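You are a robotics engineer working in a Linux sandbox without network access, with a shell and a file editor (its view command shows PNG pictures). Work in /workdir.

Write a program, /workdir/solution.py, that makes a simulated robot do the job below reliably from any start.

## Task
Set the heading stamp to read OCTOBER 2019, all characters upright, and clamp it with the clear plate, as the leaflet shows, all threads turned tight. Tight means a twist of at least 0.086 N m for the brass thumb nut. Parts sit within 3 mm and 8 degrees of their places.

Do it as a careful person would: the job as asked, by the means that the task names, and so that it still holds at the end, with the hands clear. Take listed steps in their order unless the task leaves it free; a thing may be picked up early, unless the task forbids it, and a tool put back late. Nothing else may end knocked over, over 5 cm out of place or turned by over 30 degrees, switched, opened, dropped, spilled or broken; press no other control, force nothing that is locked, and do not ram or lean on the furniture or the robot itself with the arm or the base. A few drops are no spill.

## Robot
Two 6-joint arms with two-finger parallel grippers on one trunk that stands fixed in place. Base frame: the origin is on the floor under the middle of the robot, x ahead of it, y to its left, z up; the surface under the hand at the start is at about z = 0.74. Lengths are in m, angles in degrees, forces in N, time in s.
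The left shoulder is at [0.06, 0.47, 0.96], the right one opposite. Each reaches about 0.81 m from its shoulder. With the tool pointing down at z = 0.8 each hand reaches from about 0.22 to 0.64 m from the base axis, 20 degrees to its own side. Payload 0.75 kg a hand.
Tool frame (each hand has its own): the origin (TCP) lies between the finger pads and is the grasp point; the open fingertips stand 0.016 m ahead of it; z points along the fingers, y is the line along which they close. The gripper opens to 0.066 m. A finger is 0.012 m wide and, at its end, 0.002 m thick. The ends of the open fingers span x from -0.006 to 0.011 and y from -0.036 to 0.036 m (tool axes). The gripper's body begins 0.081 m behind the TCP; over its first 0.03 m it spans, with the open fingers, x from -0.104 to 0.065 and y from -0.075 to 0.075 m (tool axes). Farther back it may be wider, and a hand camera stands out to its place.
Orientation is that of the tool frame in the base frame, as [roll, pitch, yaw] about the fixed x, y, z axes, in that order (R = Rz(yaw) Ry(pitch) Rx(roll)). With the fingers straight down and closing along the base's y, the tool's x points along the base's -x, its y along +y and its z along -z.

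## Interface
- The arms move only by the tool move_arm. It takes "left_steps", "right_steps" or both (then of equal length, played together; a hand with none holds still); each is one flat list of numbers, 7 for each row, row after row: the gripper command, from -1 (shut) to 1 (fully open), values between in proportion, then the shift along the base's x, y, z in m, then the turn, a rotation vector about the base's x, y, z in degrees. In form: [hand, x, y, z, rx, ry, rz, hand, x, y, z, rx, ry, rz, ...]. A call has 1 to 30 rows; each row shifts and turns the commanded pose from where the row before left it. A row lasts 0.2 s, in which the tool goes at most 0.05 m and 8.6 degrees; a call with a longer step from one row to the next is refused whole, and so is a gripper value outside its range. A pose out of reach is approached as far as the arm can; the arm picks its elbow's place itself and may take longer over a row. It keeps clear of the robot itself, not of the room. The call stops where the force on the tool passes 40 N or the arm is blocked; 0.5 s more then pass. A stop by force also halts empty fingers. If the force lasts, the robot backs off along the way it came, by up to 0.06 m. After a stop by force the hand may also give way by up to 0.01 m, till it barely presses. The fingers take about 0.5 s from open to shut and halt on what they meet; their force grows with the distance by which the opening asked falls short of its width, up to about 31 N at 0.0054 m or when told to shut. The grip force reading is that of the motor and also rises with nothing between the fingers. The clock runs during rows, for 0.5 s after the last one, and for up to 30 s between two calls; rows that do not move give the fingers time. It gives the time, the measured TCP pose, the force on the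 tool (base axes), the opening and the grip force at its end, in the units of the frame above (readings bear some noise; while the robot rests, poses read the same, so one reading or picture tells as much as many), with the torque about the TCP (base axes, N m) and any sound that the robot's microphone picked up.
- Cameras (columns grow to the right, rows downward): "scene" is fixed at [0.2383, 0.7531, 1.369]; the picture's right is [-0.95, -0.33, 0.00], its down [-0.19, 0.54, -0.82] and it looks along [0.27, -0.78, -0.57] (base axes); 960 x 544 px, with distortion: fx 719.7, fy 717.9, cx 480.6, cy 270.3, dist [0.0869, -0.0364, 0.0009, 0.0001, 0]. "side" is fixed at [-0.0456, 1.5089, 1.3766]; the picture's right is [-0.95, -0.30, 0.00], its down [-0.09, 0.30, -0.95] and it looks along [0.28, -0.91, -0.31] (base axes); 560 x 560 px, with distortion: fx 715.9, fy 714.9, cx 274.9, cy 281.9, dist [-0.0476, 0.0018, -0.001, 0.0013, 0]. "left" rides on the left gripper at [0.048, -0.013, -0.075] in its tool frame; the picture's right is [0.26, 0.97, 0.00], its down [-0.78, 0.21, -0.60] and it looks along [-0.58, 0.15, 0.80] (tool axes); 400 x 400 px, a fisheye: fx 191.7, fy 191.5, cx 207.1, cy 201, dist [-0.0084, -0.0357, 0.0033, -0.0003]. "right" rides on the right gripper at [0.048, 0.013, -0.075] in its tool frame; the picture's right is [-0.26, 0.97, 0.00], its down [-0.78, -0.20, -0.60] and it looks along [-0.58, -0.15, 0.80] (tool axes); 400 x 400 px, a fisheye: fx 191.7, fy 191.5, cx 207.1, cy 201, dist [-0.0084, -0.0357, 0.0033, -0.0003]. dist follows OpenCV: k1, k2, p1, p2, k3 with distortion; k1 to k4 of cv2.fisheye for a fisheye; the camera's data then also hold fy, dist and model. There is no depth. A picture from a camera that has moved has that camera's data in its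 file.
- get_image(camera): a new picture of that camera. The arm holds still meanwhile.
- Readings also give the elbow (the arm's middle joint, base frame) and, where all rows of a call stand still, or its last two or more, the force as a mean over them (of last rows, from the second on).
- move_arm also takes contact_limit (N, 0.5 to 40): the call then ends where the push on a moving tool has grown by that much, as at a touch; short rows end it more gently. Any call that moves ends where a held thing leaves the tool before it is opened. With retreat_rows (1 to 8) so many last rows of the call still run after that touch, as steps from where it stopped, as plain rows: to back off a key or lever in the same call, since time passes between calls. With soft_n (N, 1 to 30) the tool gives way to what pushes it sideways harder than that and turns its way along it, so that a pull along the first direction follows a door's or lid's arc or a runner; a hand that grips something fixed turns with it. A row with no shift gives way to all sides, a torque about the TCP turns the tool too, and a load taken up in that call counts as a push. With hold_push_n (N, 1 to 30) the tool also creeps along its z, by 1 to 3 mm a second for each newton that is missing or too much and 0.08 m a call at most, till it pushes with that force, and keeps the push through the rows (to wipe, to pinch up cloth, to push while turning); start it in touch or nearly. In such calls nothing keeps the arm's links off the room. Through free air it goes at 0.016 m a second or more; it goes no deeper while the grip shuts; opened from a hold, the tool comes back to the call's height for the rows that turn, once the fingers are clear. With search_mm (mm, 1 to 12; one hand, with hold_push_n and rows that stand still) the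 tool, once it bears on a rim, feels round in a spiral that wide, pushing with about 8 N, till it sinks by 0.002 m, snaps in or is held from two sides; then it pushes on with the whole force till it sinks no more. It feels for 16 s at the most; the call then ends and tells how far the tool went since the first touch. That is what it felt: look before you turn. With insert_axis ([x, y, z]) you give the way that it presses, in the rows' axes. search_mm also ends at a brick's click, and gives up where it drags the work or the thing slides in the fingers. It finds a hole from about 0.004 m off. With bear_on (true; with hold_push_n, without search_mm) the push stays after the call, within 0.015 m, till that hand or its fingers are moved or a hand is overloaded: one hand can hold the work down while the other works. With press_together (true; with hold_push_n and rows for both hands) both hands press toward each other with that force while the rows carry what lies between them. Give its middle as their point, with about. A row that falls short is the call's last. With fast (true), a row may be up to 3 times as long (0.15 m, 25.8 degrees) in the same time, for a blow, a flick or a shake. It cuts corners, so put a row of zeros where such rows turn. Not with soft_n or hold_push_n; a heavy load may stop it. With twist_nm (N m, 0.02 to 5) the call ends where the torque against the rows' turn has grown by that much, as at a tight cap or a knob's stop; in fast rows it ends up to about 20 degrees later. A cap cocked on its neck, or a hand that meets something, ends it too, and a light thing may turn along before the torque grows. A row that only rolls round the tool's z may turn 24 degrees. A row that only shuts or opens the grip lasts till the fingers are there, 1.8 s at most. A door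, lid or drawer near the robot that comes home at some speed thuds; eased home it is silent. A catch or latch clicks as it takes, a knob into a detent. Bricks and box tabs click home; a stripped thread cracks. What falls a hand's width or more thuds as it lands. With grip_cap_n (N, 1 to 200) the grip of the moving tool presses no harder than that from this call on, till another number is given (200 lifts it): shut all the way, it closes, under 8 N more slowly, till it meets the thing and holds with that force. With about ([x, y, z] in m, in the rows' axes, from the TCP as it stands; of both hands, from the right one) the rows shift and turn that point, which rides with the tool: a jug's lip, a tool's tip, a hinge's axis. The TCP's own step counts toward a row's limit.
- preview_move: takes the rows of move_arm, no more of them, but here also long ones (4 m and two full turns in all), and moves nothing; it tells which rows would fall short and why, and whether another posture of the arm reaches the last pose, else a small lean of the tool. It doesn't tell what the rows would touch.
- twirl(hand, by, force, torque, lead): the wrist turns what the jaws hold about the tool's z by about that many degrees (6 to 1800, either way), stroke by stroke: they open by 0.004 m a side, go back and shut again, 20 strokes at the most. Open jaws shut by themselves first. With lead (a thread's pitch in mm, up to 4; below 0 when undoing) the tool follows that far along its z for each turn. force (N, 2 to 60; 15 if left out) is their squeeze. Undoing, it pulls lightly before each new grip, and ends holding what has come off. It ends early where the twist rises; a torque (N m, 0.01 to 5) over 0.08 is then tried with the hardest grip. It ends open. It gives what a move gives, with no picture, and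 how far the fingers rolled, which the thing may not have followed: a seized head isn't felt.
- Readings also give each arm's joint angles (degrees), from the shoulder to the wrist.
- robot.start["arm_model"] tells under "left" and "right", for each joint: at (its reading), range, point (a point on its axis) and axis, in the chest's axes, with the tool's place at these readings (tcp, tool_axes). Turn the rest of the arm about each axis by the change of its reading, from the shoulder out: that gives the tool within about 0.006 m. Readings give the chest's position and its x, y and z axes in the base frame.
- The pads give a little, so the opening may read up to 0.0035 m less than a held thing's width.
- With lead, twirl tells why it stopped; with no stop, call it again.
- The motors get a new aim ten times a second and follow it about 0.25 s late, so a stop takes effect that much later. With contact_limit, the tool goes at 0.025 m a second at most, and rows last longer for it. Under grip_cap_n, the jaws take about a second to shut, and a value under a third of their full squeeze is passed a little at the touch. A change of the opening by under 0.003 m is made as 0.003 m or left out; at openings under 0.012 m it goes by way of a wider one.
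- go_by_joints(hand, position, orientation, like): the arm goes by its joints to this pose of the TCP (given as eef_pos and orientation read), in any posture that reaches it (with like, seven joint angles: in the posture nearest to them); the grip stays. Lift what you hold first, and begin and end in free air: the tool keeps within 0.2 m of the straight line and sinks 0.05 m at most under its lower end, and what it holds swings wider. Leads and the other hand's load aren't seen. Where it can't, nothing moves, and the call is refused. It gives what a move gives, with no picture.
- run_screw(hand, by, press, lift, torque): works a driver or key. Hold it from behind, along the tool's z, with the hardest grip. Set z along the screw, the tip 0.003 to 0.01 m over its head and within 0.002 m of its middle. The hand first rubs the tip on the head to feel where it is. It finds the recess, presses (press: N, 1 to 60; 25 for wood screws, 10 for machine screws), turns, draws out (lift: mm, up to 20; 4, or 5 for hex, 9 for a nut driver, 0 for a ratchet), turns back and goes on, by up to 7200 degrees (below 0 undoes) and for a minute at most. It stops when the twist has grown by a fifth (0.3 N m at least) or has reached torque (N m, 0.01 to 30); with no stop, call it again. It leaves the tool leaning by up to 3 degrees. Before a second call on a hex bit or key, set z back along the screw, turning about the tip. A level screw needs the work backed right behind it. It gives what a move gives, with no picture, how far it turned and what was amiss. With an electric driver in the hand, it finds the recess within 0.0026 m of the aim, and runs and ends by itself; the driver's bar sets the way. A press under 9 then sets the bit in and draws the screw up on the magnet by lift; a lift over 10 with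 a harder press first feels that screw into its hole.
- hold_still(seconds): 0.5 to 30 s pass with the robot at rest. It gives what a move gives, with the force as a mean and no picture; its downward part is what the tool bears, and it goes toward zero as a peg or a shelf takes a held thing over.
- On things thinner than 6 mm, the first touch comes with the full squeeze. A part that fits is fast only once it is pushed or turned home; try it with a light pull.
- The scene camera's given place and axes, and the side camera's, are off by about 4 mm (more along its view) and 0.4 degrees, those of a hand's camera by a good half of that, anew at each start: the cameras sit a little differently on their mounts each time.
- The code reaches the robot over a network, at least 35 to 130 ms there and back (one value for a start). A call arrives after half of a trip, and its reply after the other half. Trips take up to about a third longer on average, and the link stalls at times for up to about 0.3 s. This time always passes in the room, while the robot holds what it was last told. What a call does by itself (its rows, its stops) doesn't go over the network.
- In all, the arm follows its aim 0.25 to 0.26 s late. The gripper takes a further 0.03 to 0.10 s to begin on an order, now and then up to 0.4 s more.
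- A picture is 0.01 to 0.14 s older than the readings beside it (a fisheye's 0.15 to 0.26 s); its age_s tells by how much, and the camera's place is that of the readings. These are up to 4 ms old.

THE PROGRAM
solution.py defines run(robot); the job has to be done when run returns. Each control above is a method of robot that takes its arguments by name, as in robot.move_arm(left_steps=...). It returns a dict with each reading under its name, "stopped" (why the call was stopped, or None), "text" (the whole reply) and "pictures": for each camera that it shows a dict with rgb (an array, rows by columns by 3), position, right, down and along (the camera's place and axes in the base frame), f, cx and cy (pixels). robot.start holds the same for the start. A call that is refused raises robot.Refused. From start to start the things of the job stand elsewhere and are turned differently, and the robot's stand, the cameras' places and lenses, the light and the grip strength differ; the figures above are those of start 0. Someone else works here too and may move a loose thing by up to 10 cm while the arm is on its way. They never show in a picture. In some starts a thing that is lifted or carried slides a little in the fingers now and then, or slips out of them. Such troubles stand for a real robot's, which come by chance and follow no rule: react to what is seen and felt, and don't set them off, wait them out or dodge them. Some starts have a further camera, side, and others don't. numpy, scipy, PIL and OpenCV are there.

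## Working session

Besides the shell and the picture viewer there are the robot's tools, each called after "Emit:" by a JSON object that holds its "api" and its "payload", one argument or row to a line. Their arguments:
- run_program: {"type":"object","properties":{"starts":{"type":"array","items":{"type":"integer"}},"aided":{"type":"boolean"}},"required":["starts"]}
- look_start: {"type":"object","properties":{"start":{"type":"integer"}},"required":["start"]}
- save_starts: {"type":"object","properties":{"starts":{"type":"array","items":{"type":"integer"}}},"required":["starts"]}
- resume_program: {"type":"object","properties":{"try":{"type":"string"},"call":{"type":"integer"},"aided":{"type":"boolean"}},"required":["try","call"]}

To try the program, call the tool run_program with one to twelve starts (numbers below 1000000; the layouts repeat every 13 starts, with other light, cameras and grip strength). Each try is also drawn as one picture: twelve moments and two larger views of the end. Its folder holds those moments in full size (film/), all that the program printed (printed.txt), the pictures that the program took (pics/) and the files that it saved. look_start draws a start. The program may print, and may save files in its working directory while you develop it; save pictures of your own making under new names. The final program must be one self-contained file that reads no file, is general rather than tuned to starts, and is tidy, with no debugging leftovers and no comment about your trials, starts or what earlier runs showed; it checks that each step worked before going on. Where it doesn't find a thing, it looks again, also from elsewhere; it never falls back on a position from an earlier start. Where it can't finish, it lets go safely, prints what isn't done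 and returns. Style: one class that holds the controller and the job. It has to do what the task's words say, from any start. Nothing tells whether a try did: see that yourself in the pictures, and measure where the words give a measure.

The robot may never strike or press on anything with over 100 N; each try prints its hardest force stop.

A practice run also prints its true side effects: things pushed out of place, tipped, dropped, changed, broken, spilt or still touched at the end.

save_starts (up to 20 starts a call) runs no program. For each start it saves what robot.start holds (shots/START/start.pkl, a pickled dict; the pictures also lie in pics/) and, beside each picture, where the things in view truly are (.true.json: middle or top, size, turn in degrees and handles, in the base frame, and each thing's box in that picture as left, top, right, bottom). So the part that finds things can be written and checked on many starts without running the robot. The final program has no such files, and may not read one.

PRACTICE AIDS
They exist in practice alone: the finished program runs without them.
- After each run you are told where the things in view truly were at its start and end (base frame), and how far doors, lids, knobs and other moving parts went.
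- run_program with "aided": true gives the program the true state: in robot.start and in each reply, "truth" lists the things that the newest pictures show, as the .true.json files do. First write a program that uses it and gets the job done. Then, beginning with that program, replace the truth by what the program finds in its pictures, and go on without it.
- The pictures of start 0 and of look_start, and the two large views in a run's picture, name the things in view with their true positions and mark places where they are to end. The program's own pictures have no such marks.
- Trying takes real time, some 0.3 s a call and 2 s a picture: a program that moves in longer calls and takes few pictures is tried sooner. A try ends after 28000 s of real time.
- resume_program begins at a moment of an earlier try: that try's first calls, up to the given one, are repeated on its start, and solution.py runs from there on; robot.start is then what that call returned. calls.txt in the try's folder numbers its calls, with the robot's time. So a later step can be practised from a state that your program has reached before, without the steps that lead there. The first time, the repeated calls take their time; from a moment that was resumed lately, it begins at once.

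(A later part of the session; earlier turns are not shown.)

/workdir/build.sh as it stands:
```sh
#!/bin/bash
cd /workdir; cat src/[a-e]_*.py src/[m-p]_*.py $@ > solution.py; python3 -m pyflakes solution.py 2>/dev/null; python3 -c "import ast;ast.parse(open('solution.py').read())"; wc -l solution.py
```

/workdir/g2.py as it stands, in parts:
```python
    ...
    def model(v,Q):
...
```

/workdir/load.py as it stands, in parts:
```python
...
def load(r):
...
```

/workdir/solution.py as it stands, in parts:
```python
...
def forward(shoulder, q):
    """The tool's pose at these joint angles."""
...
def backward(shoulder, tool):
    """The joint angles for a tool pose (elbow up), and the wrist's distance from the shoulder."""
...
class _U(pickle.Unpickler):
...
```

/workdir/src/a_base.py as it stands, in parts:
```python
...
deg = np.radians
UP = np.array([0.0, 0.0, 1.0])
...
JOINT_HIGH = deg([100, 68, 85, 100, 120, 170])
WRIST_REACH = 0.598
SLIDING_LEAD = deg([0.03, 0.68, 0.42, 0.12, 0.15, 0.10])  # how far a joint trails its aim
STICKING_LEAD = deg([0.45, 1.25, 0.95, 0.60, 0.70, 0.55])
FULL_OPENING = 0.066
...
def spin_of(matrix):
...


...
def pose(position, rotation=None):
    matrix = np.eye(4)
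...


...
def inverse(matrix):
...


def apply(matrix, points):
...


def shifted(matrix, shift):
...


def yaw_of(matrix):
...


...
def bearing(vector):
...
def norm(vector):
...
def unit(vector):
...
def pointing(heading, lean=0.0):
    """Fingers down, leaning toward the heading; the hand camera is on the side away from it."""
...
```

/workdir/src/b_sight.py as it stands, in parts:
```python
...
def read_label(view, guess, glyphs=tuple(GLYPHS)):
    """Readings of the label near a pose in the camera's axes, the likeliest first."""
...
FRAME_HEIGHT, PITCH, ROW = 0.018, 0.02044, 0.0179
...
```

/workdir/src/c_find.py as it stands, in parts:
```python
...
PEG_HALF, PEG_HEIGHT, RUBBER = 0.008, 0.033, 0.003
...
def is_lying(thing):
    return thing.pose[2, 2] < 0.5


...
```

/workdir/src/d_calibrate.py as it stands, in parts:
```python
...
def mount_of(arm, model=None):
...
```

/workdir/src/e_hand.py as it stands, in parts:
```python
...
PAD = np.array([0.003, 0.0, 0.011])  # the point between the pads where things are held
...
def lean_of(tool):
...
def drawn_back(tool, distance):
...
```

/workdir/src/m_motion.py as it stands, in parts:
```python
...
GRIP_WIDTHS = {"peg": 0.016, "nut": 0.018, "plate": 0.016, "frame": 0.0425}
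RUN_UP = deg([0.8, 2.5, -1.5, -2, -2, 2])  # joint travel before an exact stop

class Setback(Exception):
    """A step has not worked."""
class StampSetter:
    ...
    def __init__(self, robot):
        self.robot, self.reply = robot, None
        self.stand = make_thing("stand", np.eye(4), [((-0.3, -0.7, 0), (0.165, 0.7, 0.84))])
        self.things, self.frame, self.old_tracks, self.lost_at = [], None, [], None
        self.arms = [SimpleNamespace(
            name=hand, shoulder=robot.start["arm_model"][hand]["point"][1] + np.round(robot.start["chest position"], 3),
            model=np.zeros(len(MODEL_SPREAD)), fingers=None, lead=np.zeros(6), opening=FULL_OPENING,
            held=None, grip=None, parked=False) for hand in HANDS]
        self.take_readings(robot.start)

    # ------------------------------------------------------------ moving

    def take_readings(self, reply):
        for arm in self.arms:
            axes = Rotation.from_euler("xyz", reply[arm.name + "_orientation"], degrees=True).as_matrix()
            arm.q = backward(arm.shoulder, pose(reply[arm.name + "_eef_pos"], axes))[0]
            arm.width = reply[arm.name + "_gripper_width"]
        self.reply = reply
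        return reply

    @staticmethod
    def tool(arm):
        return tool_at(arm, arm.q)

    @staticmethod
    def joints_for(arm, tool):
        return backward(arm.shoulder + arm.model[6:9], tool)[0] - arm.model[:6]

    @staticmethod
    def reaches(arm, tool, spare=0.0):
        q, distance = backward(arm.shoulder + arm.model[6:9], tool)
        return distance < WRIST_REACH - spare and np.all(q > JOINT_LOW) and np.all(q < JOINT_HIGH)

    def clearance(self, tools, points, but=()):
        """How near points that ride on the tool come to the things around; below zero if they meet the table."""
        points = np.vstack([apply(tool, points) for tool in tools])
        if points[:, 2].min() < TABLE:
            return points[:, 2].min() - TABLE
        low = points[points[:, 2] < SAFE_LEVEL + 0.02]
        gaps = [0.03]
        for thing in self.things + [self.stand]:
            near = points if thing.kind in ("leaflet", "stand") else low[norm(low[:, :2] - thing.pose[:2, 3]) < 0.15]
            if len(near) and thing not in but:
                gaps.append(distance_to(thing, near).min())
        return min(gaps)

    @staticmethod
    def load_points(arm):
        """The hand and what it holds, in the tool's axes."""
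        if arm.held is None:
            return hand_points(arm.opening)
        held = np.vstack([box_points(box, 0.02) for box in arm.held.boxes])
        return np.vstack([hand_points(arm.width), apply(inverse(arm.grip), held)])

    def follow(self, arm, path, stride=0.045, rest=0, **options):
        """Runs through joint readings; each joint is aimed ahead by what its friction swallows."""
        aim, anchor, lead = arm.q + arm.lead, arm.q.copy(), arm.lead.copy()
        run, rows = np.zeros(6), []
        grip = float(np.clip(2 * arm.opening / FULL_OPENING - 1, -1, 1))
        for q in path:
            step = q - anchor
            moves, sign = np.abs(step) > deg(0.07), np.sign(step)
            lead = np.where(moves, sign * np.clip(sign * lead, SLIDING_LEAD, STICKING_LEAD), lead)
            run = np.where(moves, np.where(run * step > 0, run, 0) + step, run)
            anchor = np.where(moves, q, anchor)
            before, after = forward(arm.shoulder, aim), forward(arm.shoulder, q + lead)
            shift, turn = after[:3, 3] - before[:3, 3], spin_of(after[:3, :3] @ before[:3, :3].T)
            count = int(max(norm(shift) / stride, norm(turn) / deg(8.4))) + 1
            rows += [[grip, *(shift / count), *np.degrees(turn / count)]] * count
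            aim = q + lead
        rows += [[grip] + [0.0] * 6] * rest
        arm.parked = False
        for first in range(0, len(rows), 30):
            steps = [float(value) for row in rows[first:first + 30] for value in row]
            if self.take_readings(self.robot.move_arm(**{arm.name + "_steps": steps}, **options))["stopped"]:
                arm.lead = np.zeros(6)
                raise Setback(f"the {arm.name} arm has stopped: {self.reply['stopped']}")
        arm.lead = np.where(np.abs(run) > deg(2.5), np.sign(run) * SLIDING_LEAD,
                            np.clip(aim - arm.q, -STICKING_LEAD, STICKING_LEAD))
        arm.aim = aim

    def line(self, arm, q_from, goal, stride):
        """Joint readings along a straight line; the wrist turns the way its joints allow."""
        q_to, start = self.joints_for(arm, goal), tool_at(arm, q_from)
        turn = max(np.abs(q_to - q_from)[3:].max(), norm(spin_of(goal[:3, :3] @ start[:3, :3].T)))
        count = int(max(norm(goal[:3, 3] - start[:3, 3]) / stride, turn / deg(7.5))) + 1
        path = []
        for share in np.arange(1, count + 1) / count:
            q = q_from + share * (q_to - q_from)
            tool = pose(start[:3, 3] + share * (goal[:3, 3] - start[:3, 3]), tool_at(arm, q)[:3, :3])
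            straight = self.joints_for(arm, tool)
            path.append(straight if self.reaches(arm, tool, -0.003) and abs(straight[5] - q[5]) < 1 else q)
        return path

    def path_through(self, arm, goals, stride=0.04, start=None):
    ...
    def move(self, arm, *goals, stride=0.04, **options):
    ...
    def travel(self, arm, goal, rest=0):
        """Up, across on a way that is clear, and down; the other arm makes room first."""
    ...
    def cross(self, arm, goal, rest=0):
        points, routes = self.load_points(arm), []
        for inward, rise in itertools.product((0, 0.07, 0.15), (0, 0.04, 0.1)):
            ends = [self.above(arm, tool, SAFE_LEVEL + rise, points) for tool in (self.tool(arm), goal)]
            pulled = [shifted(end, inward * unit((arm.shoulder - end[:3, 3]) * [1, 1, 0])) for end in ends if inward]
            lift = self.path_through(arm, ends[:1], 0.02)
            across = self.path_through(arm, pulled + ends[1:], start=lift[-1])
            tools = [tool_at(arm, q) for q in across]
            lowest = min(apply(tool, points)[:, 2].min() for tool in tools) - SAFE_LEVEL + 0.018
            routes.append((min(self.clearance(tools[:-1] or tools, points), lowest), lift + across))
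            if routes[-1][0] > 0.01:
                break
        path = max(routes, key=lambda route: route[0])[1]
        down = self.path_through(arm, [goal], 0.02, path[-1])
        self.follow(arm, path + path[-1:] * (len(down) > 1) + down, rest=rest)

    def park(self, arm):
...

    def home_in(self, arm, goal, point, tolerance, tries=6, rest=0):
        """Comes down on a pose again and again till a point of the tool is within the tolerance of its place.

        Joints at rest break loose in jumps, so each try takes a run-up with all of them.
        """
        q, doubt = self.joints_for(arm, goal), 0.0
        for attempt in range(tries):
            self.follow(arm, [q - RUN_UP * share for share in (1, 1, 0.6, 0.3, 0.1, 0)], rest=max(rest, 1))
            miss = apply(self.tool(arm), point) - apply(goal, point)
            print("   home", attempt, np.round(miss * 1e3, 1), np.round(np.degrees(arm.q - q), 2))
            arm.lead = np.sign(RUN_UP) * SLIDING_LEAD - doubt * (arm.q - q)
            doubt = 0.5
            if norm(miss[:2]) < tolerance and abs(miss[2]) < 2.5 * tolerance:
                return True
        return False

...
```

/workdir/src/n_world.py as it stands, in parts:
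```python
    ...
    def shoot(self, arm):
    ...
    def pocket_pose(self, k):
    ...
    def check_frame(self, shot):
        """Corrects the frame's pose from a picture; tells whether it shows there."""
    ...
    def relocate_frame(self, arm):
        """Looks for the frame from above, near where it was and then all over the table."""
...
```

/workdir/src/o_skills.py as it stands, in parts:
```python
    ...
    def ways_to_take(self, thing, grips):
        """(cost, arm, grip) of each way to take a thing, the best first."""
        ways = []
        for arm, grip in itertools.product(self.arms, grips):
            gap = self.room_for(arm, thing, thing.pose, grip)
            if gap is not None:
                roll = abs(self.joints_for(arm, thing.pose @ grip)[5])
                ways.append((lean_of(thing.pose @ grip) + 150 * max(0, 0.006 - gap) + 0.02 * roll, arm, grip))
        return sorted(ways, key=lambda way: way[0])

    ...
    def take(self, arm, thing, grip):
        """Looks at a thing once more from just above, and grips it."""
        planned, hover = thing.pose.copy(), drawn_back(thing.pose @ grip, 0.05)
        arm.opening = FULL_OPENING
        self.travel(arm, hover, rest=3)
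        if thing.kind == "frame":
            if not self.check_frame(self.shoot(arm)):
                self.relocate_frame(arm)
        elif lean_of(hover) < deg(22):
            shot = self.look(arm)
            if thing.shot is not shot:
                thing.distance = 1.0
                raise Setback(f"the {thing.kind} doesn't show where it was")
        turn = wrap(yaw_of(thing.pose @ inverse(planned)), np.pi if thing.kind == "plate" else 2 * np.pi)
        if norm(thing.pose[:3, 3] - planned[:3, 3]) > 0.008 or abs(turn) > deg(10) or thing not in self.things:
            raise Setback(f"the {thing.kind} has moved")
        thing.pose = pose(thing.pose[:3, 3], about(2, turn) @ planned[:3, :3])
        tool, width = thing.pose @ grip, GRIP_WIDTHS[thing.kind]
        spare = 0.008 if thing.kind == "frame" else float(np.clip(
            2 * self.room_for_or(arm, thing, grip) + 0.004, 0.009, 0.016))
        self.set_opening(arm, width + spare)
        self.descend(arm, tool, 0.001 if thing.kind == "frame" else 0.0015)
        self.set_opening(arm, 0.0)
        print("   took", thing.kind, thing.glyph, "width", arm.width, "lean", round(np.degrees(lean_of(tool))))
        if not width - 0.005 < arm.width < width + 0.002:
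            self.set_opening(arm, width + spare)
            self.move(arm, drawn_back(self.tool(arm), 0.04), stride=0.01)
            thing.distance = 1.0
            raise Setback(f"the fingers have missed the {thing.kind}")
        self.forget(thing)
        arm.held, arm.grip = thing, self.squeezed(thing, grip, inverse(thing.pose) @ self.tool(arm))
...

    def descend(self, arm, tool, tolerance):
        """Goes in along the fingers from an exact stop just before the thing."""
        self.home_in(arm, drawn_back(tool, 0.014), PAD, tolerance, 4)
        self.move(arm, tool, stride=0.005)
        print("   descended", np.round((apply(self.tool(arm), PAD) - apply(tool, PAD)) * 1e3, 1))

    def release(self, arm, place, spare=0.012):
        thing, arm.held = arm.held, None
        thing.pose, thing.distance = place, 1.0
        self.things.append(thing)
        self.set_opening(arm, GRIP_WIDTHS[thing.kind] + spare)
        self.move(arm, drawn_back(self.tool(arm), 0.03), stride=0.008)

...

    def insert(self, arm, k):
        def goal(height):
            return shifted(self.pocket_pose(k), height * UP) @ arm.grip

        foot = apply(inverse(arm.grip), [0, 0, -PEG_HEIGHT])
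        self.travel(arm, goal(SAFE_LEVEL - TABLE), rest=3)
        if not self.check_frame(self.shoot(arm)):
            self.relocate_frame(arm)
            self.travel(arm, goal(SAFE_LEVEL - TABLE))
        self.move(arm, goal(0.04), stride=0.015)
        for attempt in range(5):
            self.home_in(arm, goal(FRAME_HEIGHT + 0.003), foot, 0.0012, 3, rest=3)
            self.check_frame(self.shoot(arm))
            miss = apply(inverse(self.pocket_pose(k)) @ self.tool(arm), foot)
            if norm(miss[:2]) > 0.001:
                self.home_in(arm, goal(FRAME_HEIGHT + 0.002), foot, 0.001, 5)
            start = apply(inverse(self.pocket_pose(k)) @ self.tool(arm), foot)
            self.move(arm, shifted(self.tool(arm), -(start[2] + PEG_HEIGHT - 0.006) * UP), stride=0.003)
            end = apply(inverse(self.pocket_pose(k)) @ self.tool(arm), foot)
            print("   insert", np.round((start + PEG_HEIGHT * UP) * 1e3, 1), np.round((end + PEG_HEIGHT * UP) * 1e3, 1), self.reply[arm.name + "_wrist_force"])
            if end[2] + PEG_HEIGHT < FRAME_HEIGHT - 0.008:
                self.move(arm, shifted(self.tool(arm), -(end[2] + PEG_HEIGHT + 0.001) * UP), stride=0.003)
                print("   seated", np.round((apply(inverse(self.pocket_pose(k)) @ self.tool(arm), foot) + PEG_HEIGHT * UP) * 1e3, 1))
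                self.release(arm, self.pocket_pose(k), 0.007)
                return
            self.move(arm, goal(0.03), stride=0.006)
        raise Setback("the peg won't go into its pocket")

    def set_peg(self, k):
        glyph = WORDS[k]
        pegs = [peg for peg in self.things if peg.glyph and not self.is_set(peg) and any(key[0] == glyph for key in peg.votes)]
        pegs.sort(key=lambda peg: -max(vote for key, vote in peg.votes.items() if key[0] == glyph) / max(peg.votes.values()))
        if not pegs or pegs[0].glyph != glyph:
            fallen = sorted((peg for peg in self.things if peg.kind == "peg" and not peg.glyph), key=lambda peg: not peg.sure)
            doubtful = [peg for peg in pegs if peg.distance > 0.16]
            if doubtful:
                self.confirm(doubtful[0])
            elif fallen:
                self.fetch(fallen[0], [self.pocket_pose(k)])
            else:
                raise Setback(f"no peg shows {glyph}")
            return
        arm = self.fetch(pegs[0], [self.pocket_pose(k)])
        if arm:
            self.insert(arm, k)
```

View /workdir/runs/011_start2/film.png

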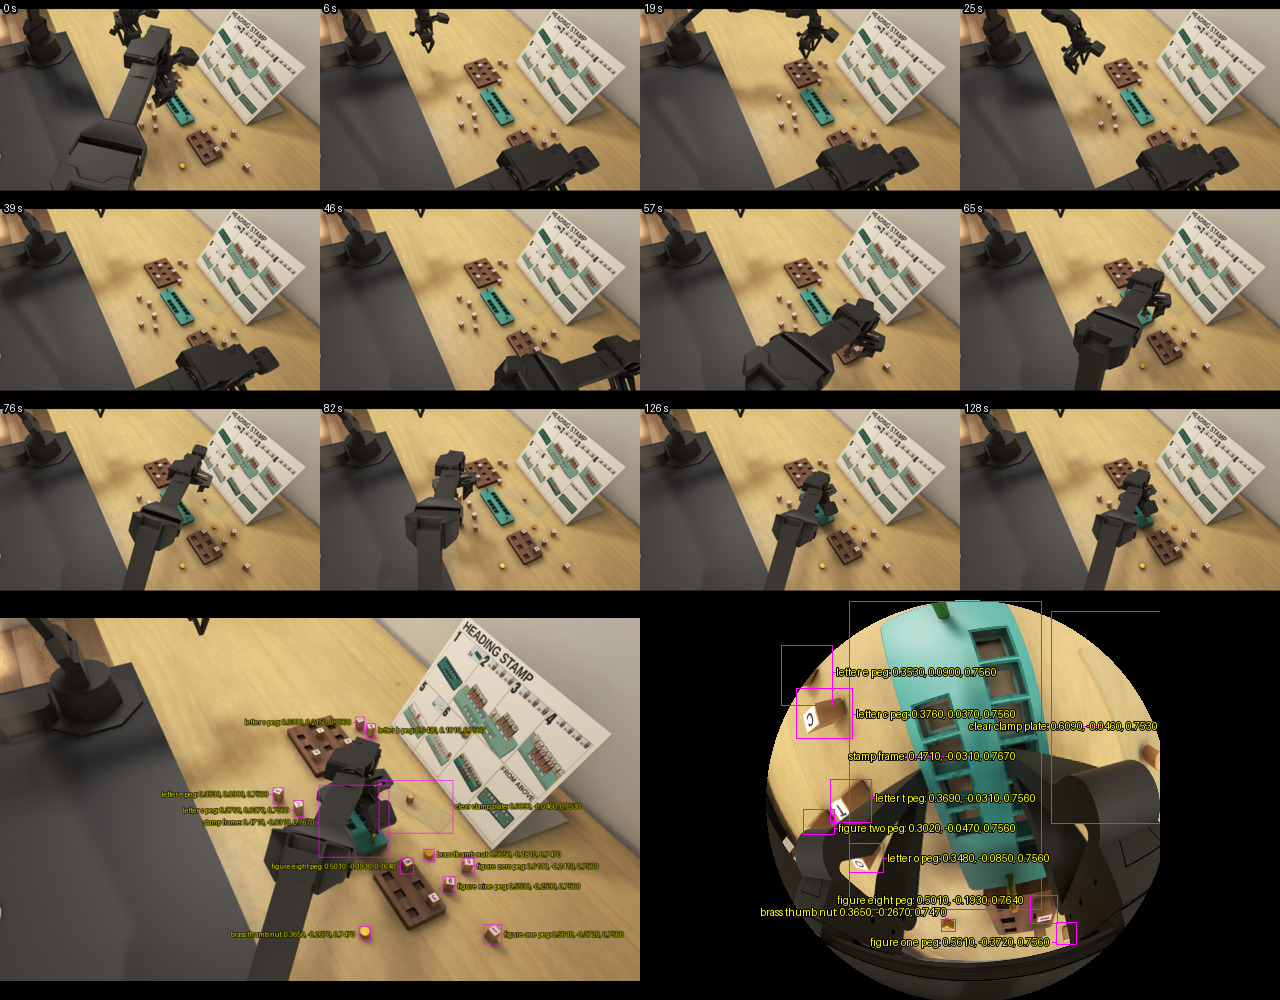

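```bash
cd /workdir; tail -8 runs/011_start2/calls.txt | cut -c1-900; cat runs/011_start0/printed.txt | head -20; cat > t12.py <<'E'
import pickle,base64,zlib,io,builtins,sys
exec(open('solution.py').read())
S=pickle.load(open('runs/011_start2/snaps.pkl','rb')); print(sorted(S))
n,st=_U(io.BytesIO(zlib.decompress(base64.b64decode(S[max(S)])))).load()
print(st['reply']['text'])
for a in st['arms']: print(a.name,np.degrees(a.q).round(1),backward(a.shoulder,forward(a.shoulder,a.q))[1], a.model.round(4))
E
python3 t12.py
```

```text
59 118.5 s move_arm
60 118.5 s get_image
61 119.3 s move_arm
62 121.3 s move_arm
63 123.2 s move_arm
64 124.6 s move_arm
65 126.0 s move_arm
66 127.5 s move_arm
[58] rack 0.560 0.151 90 | rack 0.523 -0.287 90 | leaflet 0.759 -0.087 -3 | N 0.609 0.102 -90 | V 0.567 0.166 -0 | 8 0.548 -0.243 -90 | 2 0.515 -0.030 -92 | 0 0.449 -0.059 158 | O 0.546 0.023 -18 | M 0.525 0.102 -90 | 3 0.548 -0.327 -180 | C 0.440 0.036 69 | 9 0.607 -0.235 119 | T 0.535 0.298 -126 | O 0.414 0.163 -120 | E 0.663 0.230 144 | 1 0.370 -0.343 42 | B 0.377 0.112 -129 | R 0.679 0.324 -51 | frame 0.321 -0.176 -116 | plate 0.603 -0.063 92 | nut 0.497 -0.174 0 | nut 0.687 -0.215 0
[58] frame to [ 0.295 -0.03 ] -158 0.005437994036600724
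[60]    frame 239 0.77 [-0.5  0.2] -0.05
[62]    home 0 [2.  0.4 4.1] [-0.2  -0.61  0.01  0.05  0.08 -0.19]
[63]    home 1 [ 0.1 -0.   0.1] [-0.1  -0.04  0.07  0.22 -0.11  0.09]
[64]    descended [2.2 2.  3.3]
[65]    took frame None width 0.0424 lean 0
[67]    set down [-1.5 -3.5  0.5]
[71] peg 0 O 135.1
[74] Traceback (most recent call last):
  File "solution.py", line 1514, in run
    globals().get('experiment', StampSetter.run)(s)
    ~~~~~~~~~~~~~~~~~~~~~~~~~~~~~~~~~~~~~~~~~~~~^^^
  File "solution.py", line 1458, in run
    self.set_peg(k)
    ~~~~~~~~~~~~^^^
  File "solution.py", line 1510, in g
    snap(); return f(*a)
                   ~^^^^
  File "solution.py", line 1439, in set_peg
[58, 66]
time_s: 127.5
left_eef_pos: [0.327, 0.4423, 0.9954]
left_orientation: [-179.8, 1.2, -179.6]
left_wrist_force: [0.5, -0.1, 0.1]
left_wrist_torque: [0.01, 0.06, 0.04]
left_gripper_width: 0.0661
left_grip_force: 0.1
left_joint angles: [5.9, -16.4, 0.0, 119.8, 0.1, 75.5, 6.2]
left_elbow: [0.0332, 0.473, 1.265]
right_eef_pos: [0.4604, -0.0342, 0.7676]
right_orientation: [-179.1, -2.8, 91.9]
right_wrist_force: [-1.6, -2.3, -3.1]
right_wrist_torque: [-0.22, -0.02, -0.02]
right_gripper_width: 0.0423
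right_grip_force: 33.0
right_joint angles: [46.5, 63.9, 0.0, 39.9, 2.8, 74.9, 133.8]
right_elbow: [0.2629, -0.2561, 1.038]
right joints allow a turn about the tool's z of: [40.0, -300.0]
chest position: [0.0, 0.0003, 0.96]
chest axes: [[1.0, 0.0, -0.0002], [0.0, 1.0, 0.0], [0.0002, 0.0, 1.0]]
stops so far: 1, the hardest at 40 N
stopped in row 5 (right hand): the force on the tool passed its limit at 40 N (the readings are from after the stop); the commanded pose is now the measured one
left [ -5.9 -16.4  29.8  -0.1  75.4  -6.3] 0.3536273277077639 [ 0.0116  0.0015 -0.0062 -0.0188  0.0088 -0.0031 -0.0004  0.0006  0.0009
 -0.     -0.0001  0.0001  0.0012 -0.0015 -0.0008]
right [ 46.5  64.  -50.2   2.7  75.  133.9] 0.5871622077566703 [-0.0164  0.0008 -0.0065  0.066  -0.0143  0.0056  0.0004 -0.0006 -0.0003
  0.     -0.     -0.0001 -0.0006  0.0023 -0.0003]
```

```bash
cd /workdir; cat > src/x_glide.py <<'E'


def experiment(s):
    rng = np.random.default_rng(int(abs(s.arms[0].q[0]) * 1e6)); out = []
    s.park(s.arms[0]); s.park(s.arms[1])
    for trial in range(9):
        arm = s.arms[trial % 2]
        while True:
            xy = np.array([rng.uniform(.25, .6), np.sign(arm.shoulder[1]) * rng.uniform(-.05, .35)])
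            gate = pose([*xy, 0.865], pointing(rng.uniform(-3, 3)))
            if s.reaches(arm, gate, 0.008) and s.reaches(arm, shifted(gate, -.02 * UP), .008): break
        s.travel(arm, shifted(gate, 0.03 * UP))
        q = s.joints_for(arm, gate)
        natural = q - s.joints_for(arm, shifted(gate, 0.025 * UP))
        sign = np.where(np.abs(natural) > deg(0.1), np.sign(natural), np.sign(RUN_UP))
        runup = sign * np.maximum(np.abs(natural), np.abs(RUN_UP) * [1, 0, 1, 1, 0, 1])
        for stride in rng.permutation([0.003, 0.005, 0.008, 0.012]):
            n = round(0.025 / stride)
            res = []
            for beyond in (0, 0.012, 0.012):
                goal = shifted(gate, -beyond * UP)
                path = [q - runup] * 2 + [q - runup * share for share in np.arange(n - 1, -1, -1) / n]
                if beyond: path += s.path_through(arm, [goal], stride * 1.01, q)
                s.follow(arm, path, rest=1)
                res.append(np.r_[(apply(s.tool(arm), PAD) - apply(goal, PAD)) * 1e3, np.degrees(arm.q - path[-1])])
                arm.lead = sign * SLIDING_LEAD
            out.append((stride, backward(arm.shoulder, gate)[1], bearing(gate[:3, 3] - arm.shoulder), np.degrees(natural), np.array(res)))
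    pickle.dump(out, open('out.pkl', 'wb'))
E
sed -i 's/return thing.pose\[2, 2\] < 0.5/return bool(thing.pose[2, 2] < 0.5)/' src/c_find.py
./build.sh src/z_dev.py src/x_glide.py
```

```text
1546 solution.py
```

Emit:
{"api": "run_program", "payload": {
  "starts": [0,1,2,4]
}}

```text
start 0: the program ran to its end; ended at 370 s after 130 calls; force stops 0; side effects: none; picture: runs/012_start0/film.png
truly, at the start (base frame, m): stamp frame middle [0.324, -0.175, 0.765], turned -116.0 degrees; letter o peg middle [0.549, 0.023, 0.756], turned -18.0 degrees; letter c peg middle [0.443, 0.036, 0.756], turned 69.0 degrees; letter t peg middle [0.538, 0.298, 0.756], turned -125.0 degrees; letter o peg middle [0.417, 0.164, 0.756], turned -120.0 degrees; letter b peg middle [0.38, 0.113, 0.756], turned -128.0 degrees; letter e peg middle [0.665, 0.231, 0.756], turned 143.0 degrees; letter r peg middle [0.681, 0.324, 0.756], turned -52.0 degrees; figure two peg middle [0.519, -0.029, 0.756], turned -91.0 degrees; figure zero peg middle [0.453, -0.058, 0.756], turned 158.0 degrees; figure one peg middle [0.372, -0.342, 0.756], turned 42.0 degrees; figure nine peg middle [0.61, -0.235, 0.756], turned 119.0 degrees; clear clamp plate middle [0.607, -0.063, 0.753], turned 92.0 degrees; brass thumb nut middle [0.5, -0.173, 0.747], turned -3.0 degrees; brass thumb nut middle [0.691, -0.216, 0.747], turned 139.0 degrees; letter m peg middle [0.528, 0.103, 0.764], turned -90.0 degrees
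truly, at the end (base frame, m): stamp frame middle [0.324, -0.175, 0.765], turned -116.0 degrees; letter o peg middle [0.549, 0.023, 0.756], turned -18.0 degrees; letter c peg middle [0.443, 0.036, 0.756], turned 69.0 degrees; letter t peg middle [0.538, 0.298, 0.756], turned -125.0 degrees; letter o peg middle [0.417, 0.164, 0.756], turned -120.0 degrees; letter b peg middle [0.38, 0.113, 0.756], turned -128.0 degrees; letter e peg middle [0.665, 0.231, 0.756], turned 143.0 degrees; letter r peg middle [0.681, 0.324, 0.756], turned -52.0 degrees; figure two peg middle [0.519, -0.029, 0.756], turned -91.0 degrees; figure zero peg middle [0.453, -0.058, 0.756], turned 158.0 degrees; figure one peg middle [0.372, -0.342, 0.756], turned 42.0 degrees; figure nine peg middle [0.61, -0.235, 0.756], turned 119.0 degrees; clear clamp plate middle [0.607, -0.063, 0.753], turned 92.0 degrees; brass thumb nut middle [0.5, -0.173, 0.747], turned -3.0 degrees; brass thumb nut middle [0.691, -0.216, 0.747], turned 139.0 degrees; letter m peg middle [0.528, 0.103, 0.764], turned -90.0 degrees

start 1: the program ran to its end; ended at 342 s after 127 calls; force stops 0; side effects: none; picture: runs/012_start1/film.png
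truly, at the start (base frame, m): stamp frame middle [0.519, -0.138, 0.765], turned 6.0 degrees; letter o peg middle [0.382, -0.177, 0.756], turned 18.0 degrees; letter c peg middle [0.418, -0.004, 0.756], turned -104.0 degrees; letter t peg middle [0.488, -0.065, 0.756], turned -84.0 degrees; letter o peg middle [0.622, 0.04, 0.756], turned -2.0 degrees; letter b peg middle [0.363, -0.111, 0.756], turned -149.0 degrees; letter e peg middle [0.653, -0.124, 0.756], turned 41.0 degrees; letter r peg middle [0.631, 0.088, 0.756], turned -130.0 degrees; figure two peg middle [0.603, -0.392, 0.756], turned -31.0 degrees; figure zero peg middle [0.323, -0.392, 0.756], turned 148.0 degrees; figure one peg middle [0.535, -0.343, 0.756], turned -141.0 degrees; figure nine peg middle [0.294, -0.343, 0.748], turned 19.0 degrees; clear clamp plate middle [0.314, 0.108, 0.753], turned 97.0 degrees; brass thumb nut middle [0.536, -0.265, 0.747], turned -47.0 degrees; brass thumb nut middle [0.556, -0.452, 0.747], turned -44.0 degrees; figure three peg middle [0.392, -0.336, 0.764], turned 166.0 degrees
truly, at the end (base frame, m): stamp frame middle [0.519, -0.138, 0.765], turned 6.0 degrees; letter o peg middle [0.382, -0.177, 0.756], turned 18.0 degrees; letter c peg middle [0.418, -0.004, 0.756], turned -104.0 degrees; letter t peg middle [0.488, -0.065, 0.756], turned -84.0 degrees; letter o peg middle [0.622, 0.04, 0.756], turned -2.0 degrees; letter b peg middle [0.363, -0.111, 0.756], turned -149.0 degrees; letter e peg middle [0.653, -0.124, 0.756], turned 41.0 degrees; letter r peg middle [0.631, 0.088, 0.756], turned -130.0 degrees; figure two peg middle [0.603, -0.392, 0.756], turned -31.0 degrees; figure zero peg middle [0.323, -0.392, 0.756], turned 148.0 degrees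; figure one peg middle [0.535, -0.343, 0.756], turned -141.0 degrees; figure nine peg middle [0.294, -0.343, 0.748], turned 19.0 degrees; clear clamp plate middle [0.314, 0.108, 0.753], turned 97.0 degrees; brass thumb nut middle [0.536, -0.265, 0.747], turned -47.0 degrees; brass thumb nut middle [0.556, -0.452, 0.747], turned -44.0 degrees; figure three peg middle [0.392, -0.336, 0.764], turned 166.0 degrees

start 2: the program ran to its end; ended at 371 s after 131 calls; force stops 0; side effects: none; picture: runs/012_start2/film.png
truly, at the start (base frame, m): stamp frame middle [0.48, -0.02, 0.765], turned -90.0 degrees; letter o peg middle [0.63, 0.215, 0.756], turned -91.0 degrees; letter c peg middle [0.376, 0.037, 0.756], turned 179.0 degrees; letter t peg middle [0.369, -0.031, 0.756], turned -174.0 degrees; letter o peg middle [0.348, -0.085, 0.756], turned -102.0 degrees; letter b peg middle [0.643, 0.181, 0.756], turned 167.0 degrees; letter e peg middle [0.353, 0.09, 0.756], turned 36.0 degrees; letter r peg middle [0.559, 0.092, 0.756], turned -68.0 degrees; figure two peg middle [0.302, -0.047, 0.756], turned -175.0 degrees; figure zero peg middle [0.61, -0.241, 0.756], turned -33.0 degrees; figure one peg middle [0.561, -0.372, 0.756], turned -176.0 degrees; figure nine peg middle [0.553, -0.259, 0.756], turned 141.0 degrees; clear clamp plate middle [0.609, -0.046, 0.753], turned -69.0 degrees; brass thumb nut middle [0.365, -0.267, 0.747], turned -121.0 degrees; brass thumb nut middle [0.565, -0.181, 0.747], turned 94.0 degrees; letter m peg middle [0.478, 0.153, 0.764], turned -90.0 degrees
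truly, at the end (base frame, m): stamp frame middle [0.48, -0.02, 0.765], turned -90.0 degrees; letter o peg middle [0.63, 0.215, 0.756], turned -91.0 degrees; letter c peg middle [0.376, 0.037, 0.756], turned 179.0 degrees; letter t peg middle [0.369, -0.031, 0.756], turned -174.0 degrees; letter o peg middle [0.348, -0.085, 0.756], turned -102.0 degrees; letter b peg middle [0.643, 0.181, 0.756], turned 167.0 degrees; letter e peg middle [0.353, 0.09, 0.756], turned 36.0 degrees; letter r peg middle [0.559, 0.092, 0.756], turned -68.0 degrees; figure two peg middle [0.302, -0.047, 0.756], turned -175.0 degrees; figure zero peg middle [0.61, -0.241, 0.756], turned -33.0 degrees; figure one peg middle [0.561, -0.372, 0.756], turned -176.0 degrees; figure nine peg middle [0.553, -0.259, 0.756], turned 141.0 degrees; clear clamp plate middle [0.609, -0.046, 0.753], turned -69.0 degrees; brass thumb nut middle [0.365, -0.267, 0.747], turned -121.0 degrees; brass thumb nut middle [0.565, -0.181, 0.747], turned 94.0 degrees; letter v peg middle [0.52, 0.216, 0.764], turned 0.0 degrees

start 4: the program ran to its end; ended at 342 s after 127 calls; force stops 0; side effects: none; picture: runs/012_start4/film.png
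truly, at the start (base frame, m): stamp frame middle [0.414, -0.106, 0.765], turned 51.0 degrees; letter o peg middle [0.397, 0.044, 0.756], turned 121.0 degrees; letter c peg middle [0.538, -0.048, 0.756], turned -67.0 degrees; letter t peg middle [0.554, 0.269, 0.756], turned 157.0 degrees; letter o peg middle [0.426, 0.2, 0.756], turned -175.0 degrees; letter b peg middle [0.65, 0.029, 0.756], turned 149.0 degrees; letter e peg middle [0.617, 0.072, 0.756], turned -4.0 degrees; letter r peg middle [0.559, -0.09, 0.756], turned -156.0 degrees; figure two peg middle [0.399, -0.393, 0.748], turned 78.0 degrees; figure zero peg middle [0.6, -0.381, 0.756], turned -56.0 degrees; figure one peg middle [0.388, -0.32, 0.756], turned -133.0 degrees; figure nine peg middle [0.467, -0.276, 0.756], turned 69.0 degrees; clear clamp plate middle [0.623, -0.146, 0.753], turned -95.0 degrees; brass thumb nut middle [0.542, -0.2, 0.747], turned 32.0 degrees; brass thumb nut middle [0.342, -0.279, 0.747], turned -73.0 degrees; letter m peg middle [0.478, 0.053, 0.764], turned -90.0 degrees
truly, at the end (base frame, m): stamp frame middle [0.414, -0.106, 0.765], turned 51.0 degrees; letter o peg middle [0.397, 0.044, 0.756], turned 121.0 degrees; letter c peg middle [0.538, -0.048, 0.756], turned -67.0 degrees; letter t peg middle [0.554, 0.269, 0.756], turned 157.0 degrees; letter o peg middle [0.426, 0.2, 0.756], turned -175.0 degrees; letter b peg middle [0.65, 0.029, 0.756], turned 149.0 degrees; letter e peg middle [0.617, 0.072, 0.756], turned -4.0 degrees; letter r peg middle [0.559, -0.09, 0.756], turned -156.0 degrees; figure two peg middle [0.399, -0.393, 0.748], turned 78.0 degrees; figure zero peg middle [0.6, -0.381, 0.756], turned -56.0 degrees; figure one peg middle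 [0.388, -0.32, 0.756], turned -133.0 degrees; figure nine peg middle [0.467, -0.276, 0.756], turned 69.0 degrees; clear clamp plate middle [0.623, -0.146, 0.753], turned -95.0 degrees; brass thumb nut middle [0.542, -0.2, 0.747], turned 32.0 degrees; brass thumb nut middle [0.342, -0.279, 0.747], turned -73.0 degrees; letter v peg middle [0.52, 0.116, 0.764], turned 0.0 degrees
```

```bash
cd /workdir; cat > t13.py <<'E'
import pickle,glob,numpy as np,sys
np.set_printoptions(precision=2,suppress=True,linewidth=150)
O=[o for r in sorted(glob.glob('runs/%s_start*'%sys.argv[1])) for o in pickle.load(open(r+'/out.pkl','rb'))]
for st in sorted({o[0] for o in O}):
    S=[o for o in O if o[0]==st]; R=np.array([o[4] for o in S]); b=np.array([o[2] for o in S])
    rad=R[...,0]*np.cos(b)[:,None]+R[...,1]*np.sin(b)[:,None]; tan=-R[...,0]*np.sin(b)[:,None]+R[...,1]*np.cos(b)[:,None]
    for k in range(R.shape[1]):
        print(st,k,'rad %.2f±%.2f tan %.2f±%.2f z %.2f±%.2f'%(rad[:,k].mean(),rad[:,k].std(),tan[:,k].mean(),tan[:,k].std(),R[:,k,2].mean(),R[:,k,2].std()),'xy pct',np.percentile(np.hypot(rad[:,k],tan[:,k]),[50,90,100]),'q',R[:,k,3:].mean(0),R[:,k,3:].std(0))
E
python3 t13.py 012
```

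```text
0.003 0 rad -0.20±1.34 tan -0.13±1.06 z -0.45±1.28 xy pct [1.03 2.76 4.52] q [-0.05  0.03  0.04  0.06 -0.01 -0.08] [0.14 0.26 0.44 0.34 0.34 0.27]
0.003 1 rad 0.18±0.54 tan 0.18±0.57 z 0.72±1.10 xy pct [0.74 1.15 1.68] q [ 0.02 -0.04 -0.08  0.    0.09  0.03] [0.12 0.19 0.27 0.22 0.25 0.26]
0.003 2 rad 0.18±0.57 tan -0.09±0.44 z -0.02±0.95 xy pct [0.57 1.07 1.57] q [-0.02  0.04 -0.08  0.01  0.04 -0.04] [0.1  0.15 0.28 0.2  0.29 0.22]
0.005 0 rad -0.11±0.89 tan -0.30±1.10 z -0.32±1.09 xy pct [0.95 2.73 4.41] q [-0.05  0.05 -0.03  0.03  0.04 -0.02] [0.14 0.19 0.28 0.25 0.34 0.21]
0.005 1 rad -0.30±0.65 tan 0.11±0.60 z 0.20±1.02 xy pct [0.8  1.28 2.34] q [ 0.02 -0.11  0.15 -0.02 -0.1   0.02] [0.12 0.18 0.33 0.19 0.35 0.26]
0.005 2 rad 0.03±0.63 tan -0.04±0.50 z -0.08±0.96 xy pct [0.6  1.11 1.83] q [ 0.01  0.03 -0.03 -0.04  0.02  0.05] [0.09 0.15 0.27 0.16 0.29 0.26]
0.008 0 rad -0.03±1.53 tan -0.26±1.25 z -0.18±2.20 xy pct [1.22 3.2  4.98] q [-0.02  0.02 -0.01 -0.01  0.04 -0.01] [0.11 0.26 0.52 0.42 0.36 0.33]
0.008 1 rad -0.32±0.77 tan -0.05±0.59 z 0.34±0.72 xy pct [0.78 1.56 2.1 ] q [ 0.02 -0.09  0.08 -0.06  0.01  0.01] [0.1  0.21 0.35 0.2  0.29 0.29]
0.008 2 rad -0.04±0.57 tan 0.04±0.57 z -0.14±0.83 xy pct [0.74 1.22 1.61] q [ 0.01  0.    0.02 -0.02 -0.02  0.09] [0.11 0.19 0.27 0.22 0.26 0.27]
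0.012 0 rad -0.19±1.08 tan -0.71±1.34 z -0.25±1.20 xy pct [0.97 3.59 4.43] q [-0.09  0.01  0.03 -0.02 -0.   -0.08] [0.13 0.22 0.35 0.32 0.33 0.29]
0.012 1 rad -0.25±0.75 tan 0.22±0.85 z 0.24±1.04 xy pct [0.87 1.75 2.59] q [ 0.05 -0.08  0.07 -0.04  0.01  0.04] [0.13 0.2  0.29 0.16 0.26 0.22]
0.012 2 rad 0.10±0.91 tan -0.14±0.54 z 0.16±1.11 xy pct [0.86 1.73 2.18] q [-0.03 -0.   -0.02  0.02 -0.01  0.  ] [0.11 0.19 0.36 0.18 0.29 0.19]
```

```bash
cd /workdir; python3 - <<'E'
import re
def sub(path, old, new, count=1):
    s=open(path).read(); assert old in s, (path, old); open(path,'w').write(s.replace(old,new,count))
def between(path, a, b, new):
    s=open(path).read(); i=s.index(a); j=s.index(b,i) if b else len(s); open(path,'w').write(s[:i]+new+s[j:])
open('ed.py','w').write('''
def sub(path, old, new, count=1):
    path='/workdir/src/'+path; s=open(path).read(); assert old in s, (path, old); open(path,'w').write(s.replace(old,new,count))
def between(path, a, b, new):
    path='/workdir/src/'+path; s=open(path).read(); i=s.index(a); j=s.index(b,i+1) if b else len(s); open(path,'w').write(s[:i]+new+s[j:])
''')
from ed import *
sub('a_base.py','WRIST_REACH = 0.598','WRIST_REACH = 0.592  # farther out, the elbow\'s friction reads as a large force')
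m='m_motion.py'
sub(m,'RUN_UP = deg([0.8, 2.5, -1.5, -2, -2, 2])  # joint travel before an exact stop','RUN_UP = deg([0.8, 2, -1.5, -2, -2, 2])  # joint travel before an exact move')
sub(m,'lead=np.zeros(6), opening','opening')
sub(m,'''        self.take_readings(robot.start)
''','''        self.take_readings(robot.start)
        for arm in self.arms:
            arm.aim = arm.q
''')
between(m,'    def follow(','    def line(','''    @staticmethod
    def grip_command(arm):
        return float(np.clip(2 * arm.opening / FULL_OPENING - 1, -1, 1))

    def follow(self, arm, path, rest=0, free=False):
        """Runs through joint readings; each joint is aimed ahead by what its friction swallows.

        After a move through free air, the joints that have run far tell where their aims lie.
        """
        anchor, lead = arm.q, np.clip(arm.aim - arm.q, -STICKING_LEAD, STICKING_LEAD)
        run, rows, grip = np.zeros(6), [], self.grip_command(arm)
        for q in path:
            step = q - anchor
            moves, sign = np.abs(step) > deg(0.07), np.sign(step)
            lead = np.where(moves, sign * np.clip(sign * lead, SLIDING_LEAD, STICKING_LEAD), lead)
            run = np.where(moves, np.where(run * step > 0, run, 0) + step, run)
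            anchor = np.where(moves, q, anchor)
            before, after = forward(arm.shoulder, arm.aim), forward(arm.shoulder, q + lead)
            shift, turn = after[:3, 3] - before[:3, 3], spin_of(after[:3, :3] @ before[:3, :3].T)
            count = int(max(norm(shift) / 0.045, norm(turn) / deg(8.4))) + 1
            rows += [[grip, *(shift / count), *np.degrees(turn / count)]] * count
            arm.aim = q + lead
        rows += [[grip] + [0.0] * 6] * rest
        arm.parked = False
        for first in range(0, len(rows), 30):
            steps = [float(value) for row in rows[first:first + 30] for value in row]
            if self.take_readings(self.robot.move_arm(**{arm.name + "_steps": steps}))["stopped"]:
                arm.aim = arm.q
                raise Setback(f"the {arm.name} arm has stopped: {self.reply['stopped']}")
        if free:
            arm.aim = arm.q + np.where(np.abs(run) > 0.7 * np.abs(RUN_UP), np.sign(run) * SLIDING_LEAD,
                                       np.clip(arm.aim - arm.q, -STICKING_LEAD, STICKING_LEAD))

''')
sub(m,'down, rest=rest)','down, rest, free=True)')
between(m,'    def home_in(',None,'''    def glide(self, arm, gate, *goals, rest=1):
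        """Comes in along the fingers to the gate, and without a halt on to the goals.

        Joints at rest break loose in jumps, so all of them take a run-up. A glide to the gate alone makes the next one exact.
        """
        q = self.joints_for(arm, gate)
        run = q - self.joints_for(arm, drawn_back(gate, 0.025))
        run = np.where(np.abs(run) > deg(0.2), np.sign(run), np.sign(RUN_UP)) * np.maximum(np.abs(run), np.abs(RUN_UP))
        path = [q - run * share for share in (1, 1, 0.8, 0.6, 0.4, 0.2, 0)]
        self.follow(arm, path + self.path_through(arm, goals, 0.005, q), rest, free=not goals)

    def hover(self, arm, tool):
        self.travel(arm, drawn_back(tool, 0.02))
        self.glide(arm, tool, rest=3)

    def set_opening(self, arm, opening, **options):
        arm.opening = opening
        self.take_readings(self.robot.move_arm(**{arm.name + "_steps": [self.grip_command(arm)] + [0.0] * 6}, **options))
''')
o='o_skills.py'
sub(o,'''                roll = abs(self.joints_for(arm, thing.pose @ grip)[5])
                ways.append((lean_of(thing.pose @ grip) + 150 * max(0, 0.006 - gap) + 0.02 * roll, arm, grip))''',
'''                q, reach = backward(arm.shoulder, drawn_back(thing.pose @ grip, 0.03))
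                ways.append((lean_of(thing.pose @ grip) + 150 * max(0, 0.006 - gap) + 0.02 * abs(q[5])
                             + 15 * max(0, reach - 0.575), arm, grip))''')
sub(o,'drawn_back(thing.pose @ grip, 0.05)\n','drawn_back(thing.pose @ grip, 0.04)\n')
sub(o,'self.travel(arm, hover, rest=3)','self.hover(arm, hover)')
sub(o,'''        self.set_opening(arm, width + spare)
        self.descend(arm, tool, 0.001 if thing.kind == "frame" else 0.0015)
''','''        arm.opening = width + spare
        self.descend(arm, tool)
''')
between(o,'    def descend(','    def release(','''    def descend(self, arm, tool):
        for _ in range(3):
            self.glide(arm, drawn_back(tool, 0.018), tool)
            miss = apply(self.tool(arm), PAD) - apply(tool, PAD)
            print("   descended", np.round(miss * 1e3, 1))
            if norm(miss) < 0.003:
                return
            self.move(arm, drawn_back(tool, 0.03), stride=0.008)
            self.glide(arm, drawn_back(tool, 0.018))
        raise Setback("the fingers don't get down to their grip")

''')
between(o,'    def insert(','    def set_peg(','''    def see_held(self, arm, shot):
        label = inverse(arm.grip)
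        readings = read_label(shot.view, inverse(mount_of(arm)) @ label)
        if readings:
            off = inverse(label) @ mount_of(arm) @ readings[0].pose
            sight = unit(readings[0].pose[:3, 3])
            level = apply(inverse(label) @ mount_of(arm), [0, 0, 0])
            flat = level + (off[:3, 3] - level) * level[2] / (level[2] - off[2, 3])
            print("   held", readings[0].glyph, round(readings[0].score, 2), np.round(off[:3, 3] * 1e3, 1), np.round(flat[:2] * 1e3, 1), round(np.degrees(yaw_of(off)), 1), arm.width)

    def insert(self, arm, k):
        def goal(height):
            return shifted(self.pocket_pose(k), height * UP) @ arm.grip

        def foot():
            return apply(inverse(self.pocket_pose(k)) @ self.tool(arm) @ inverse(arm.grip), [0, 0, -PEG_HEIGHT]) + PEG_HEIGHT * UP

        self.move(arm, drawn_back(self.tool(arm), 0.03), stride=0.01, rest=3)
        self.see_held(arm, self.shoot(arm))
        gate = PEG_HEIGHT + 0.004
        self.hover(arm, goal(gate + 0.006))
        for attempt in range(5):
            shot = self.shoot(arm)
            self.see_held(arm, shot)
            if not self.check_frame(shot):
                self.relocate_frame(arm)
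                self.hover(arm, goal(gate))
            self.glide(arm, goal(gate), goal(0.008))
            print("   insert", np.round(foot() * 1e3, 1), self.reply[arm.name + "_wrist_force"])
            if foot()[2] < FRAME_HEIGHT - 0.006:
                self.move(arm, shifted(self.tool(arm), -(foot()[2] + 0.003) * UP), stride=0.004)
                print("   seated", np.round(foot() * 1e3, 1), self.reply[arm.name + "_wrist_force"])
                self.release(arm, self.pocket_pose(k), 0.008)
                return
            self.move(arm, goal(gate + 0.01), stride=0.008)
            self.glide(arm, goal(gate), rest=3)
        raise Setback("the peg won't go into its pocket")

''')
E
./build.sh src/z_dev.py
```

```text
1540 solution.py
```

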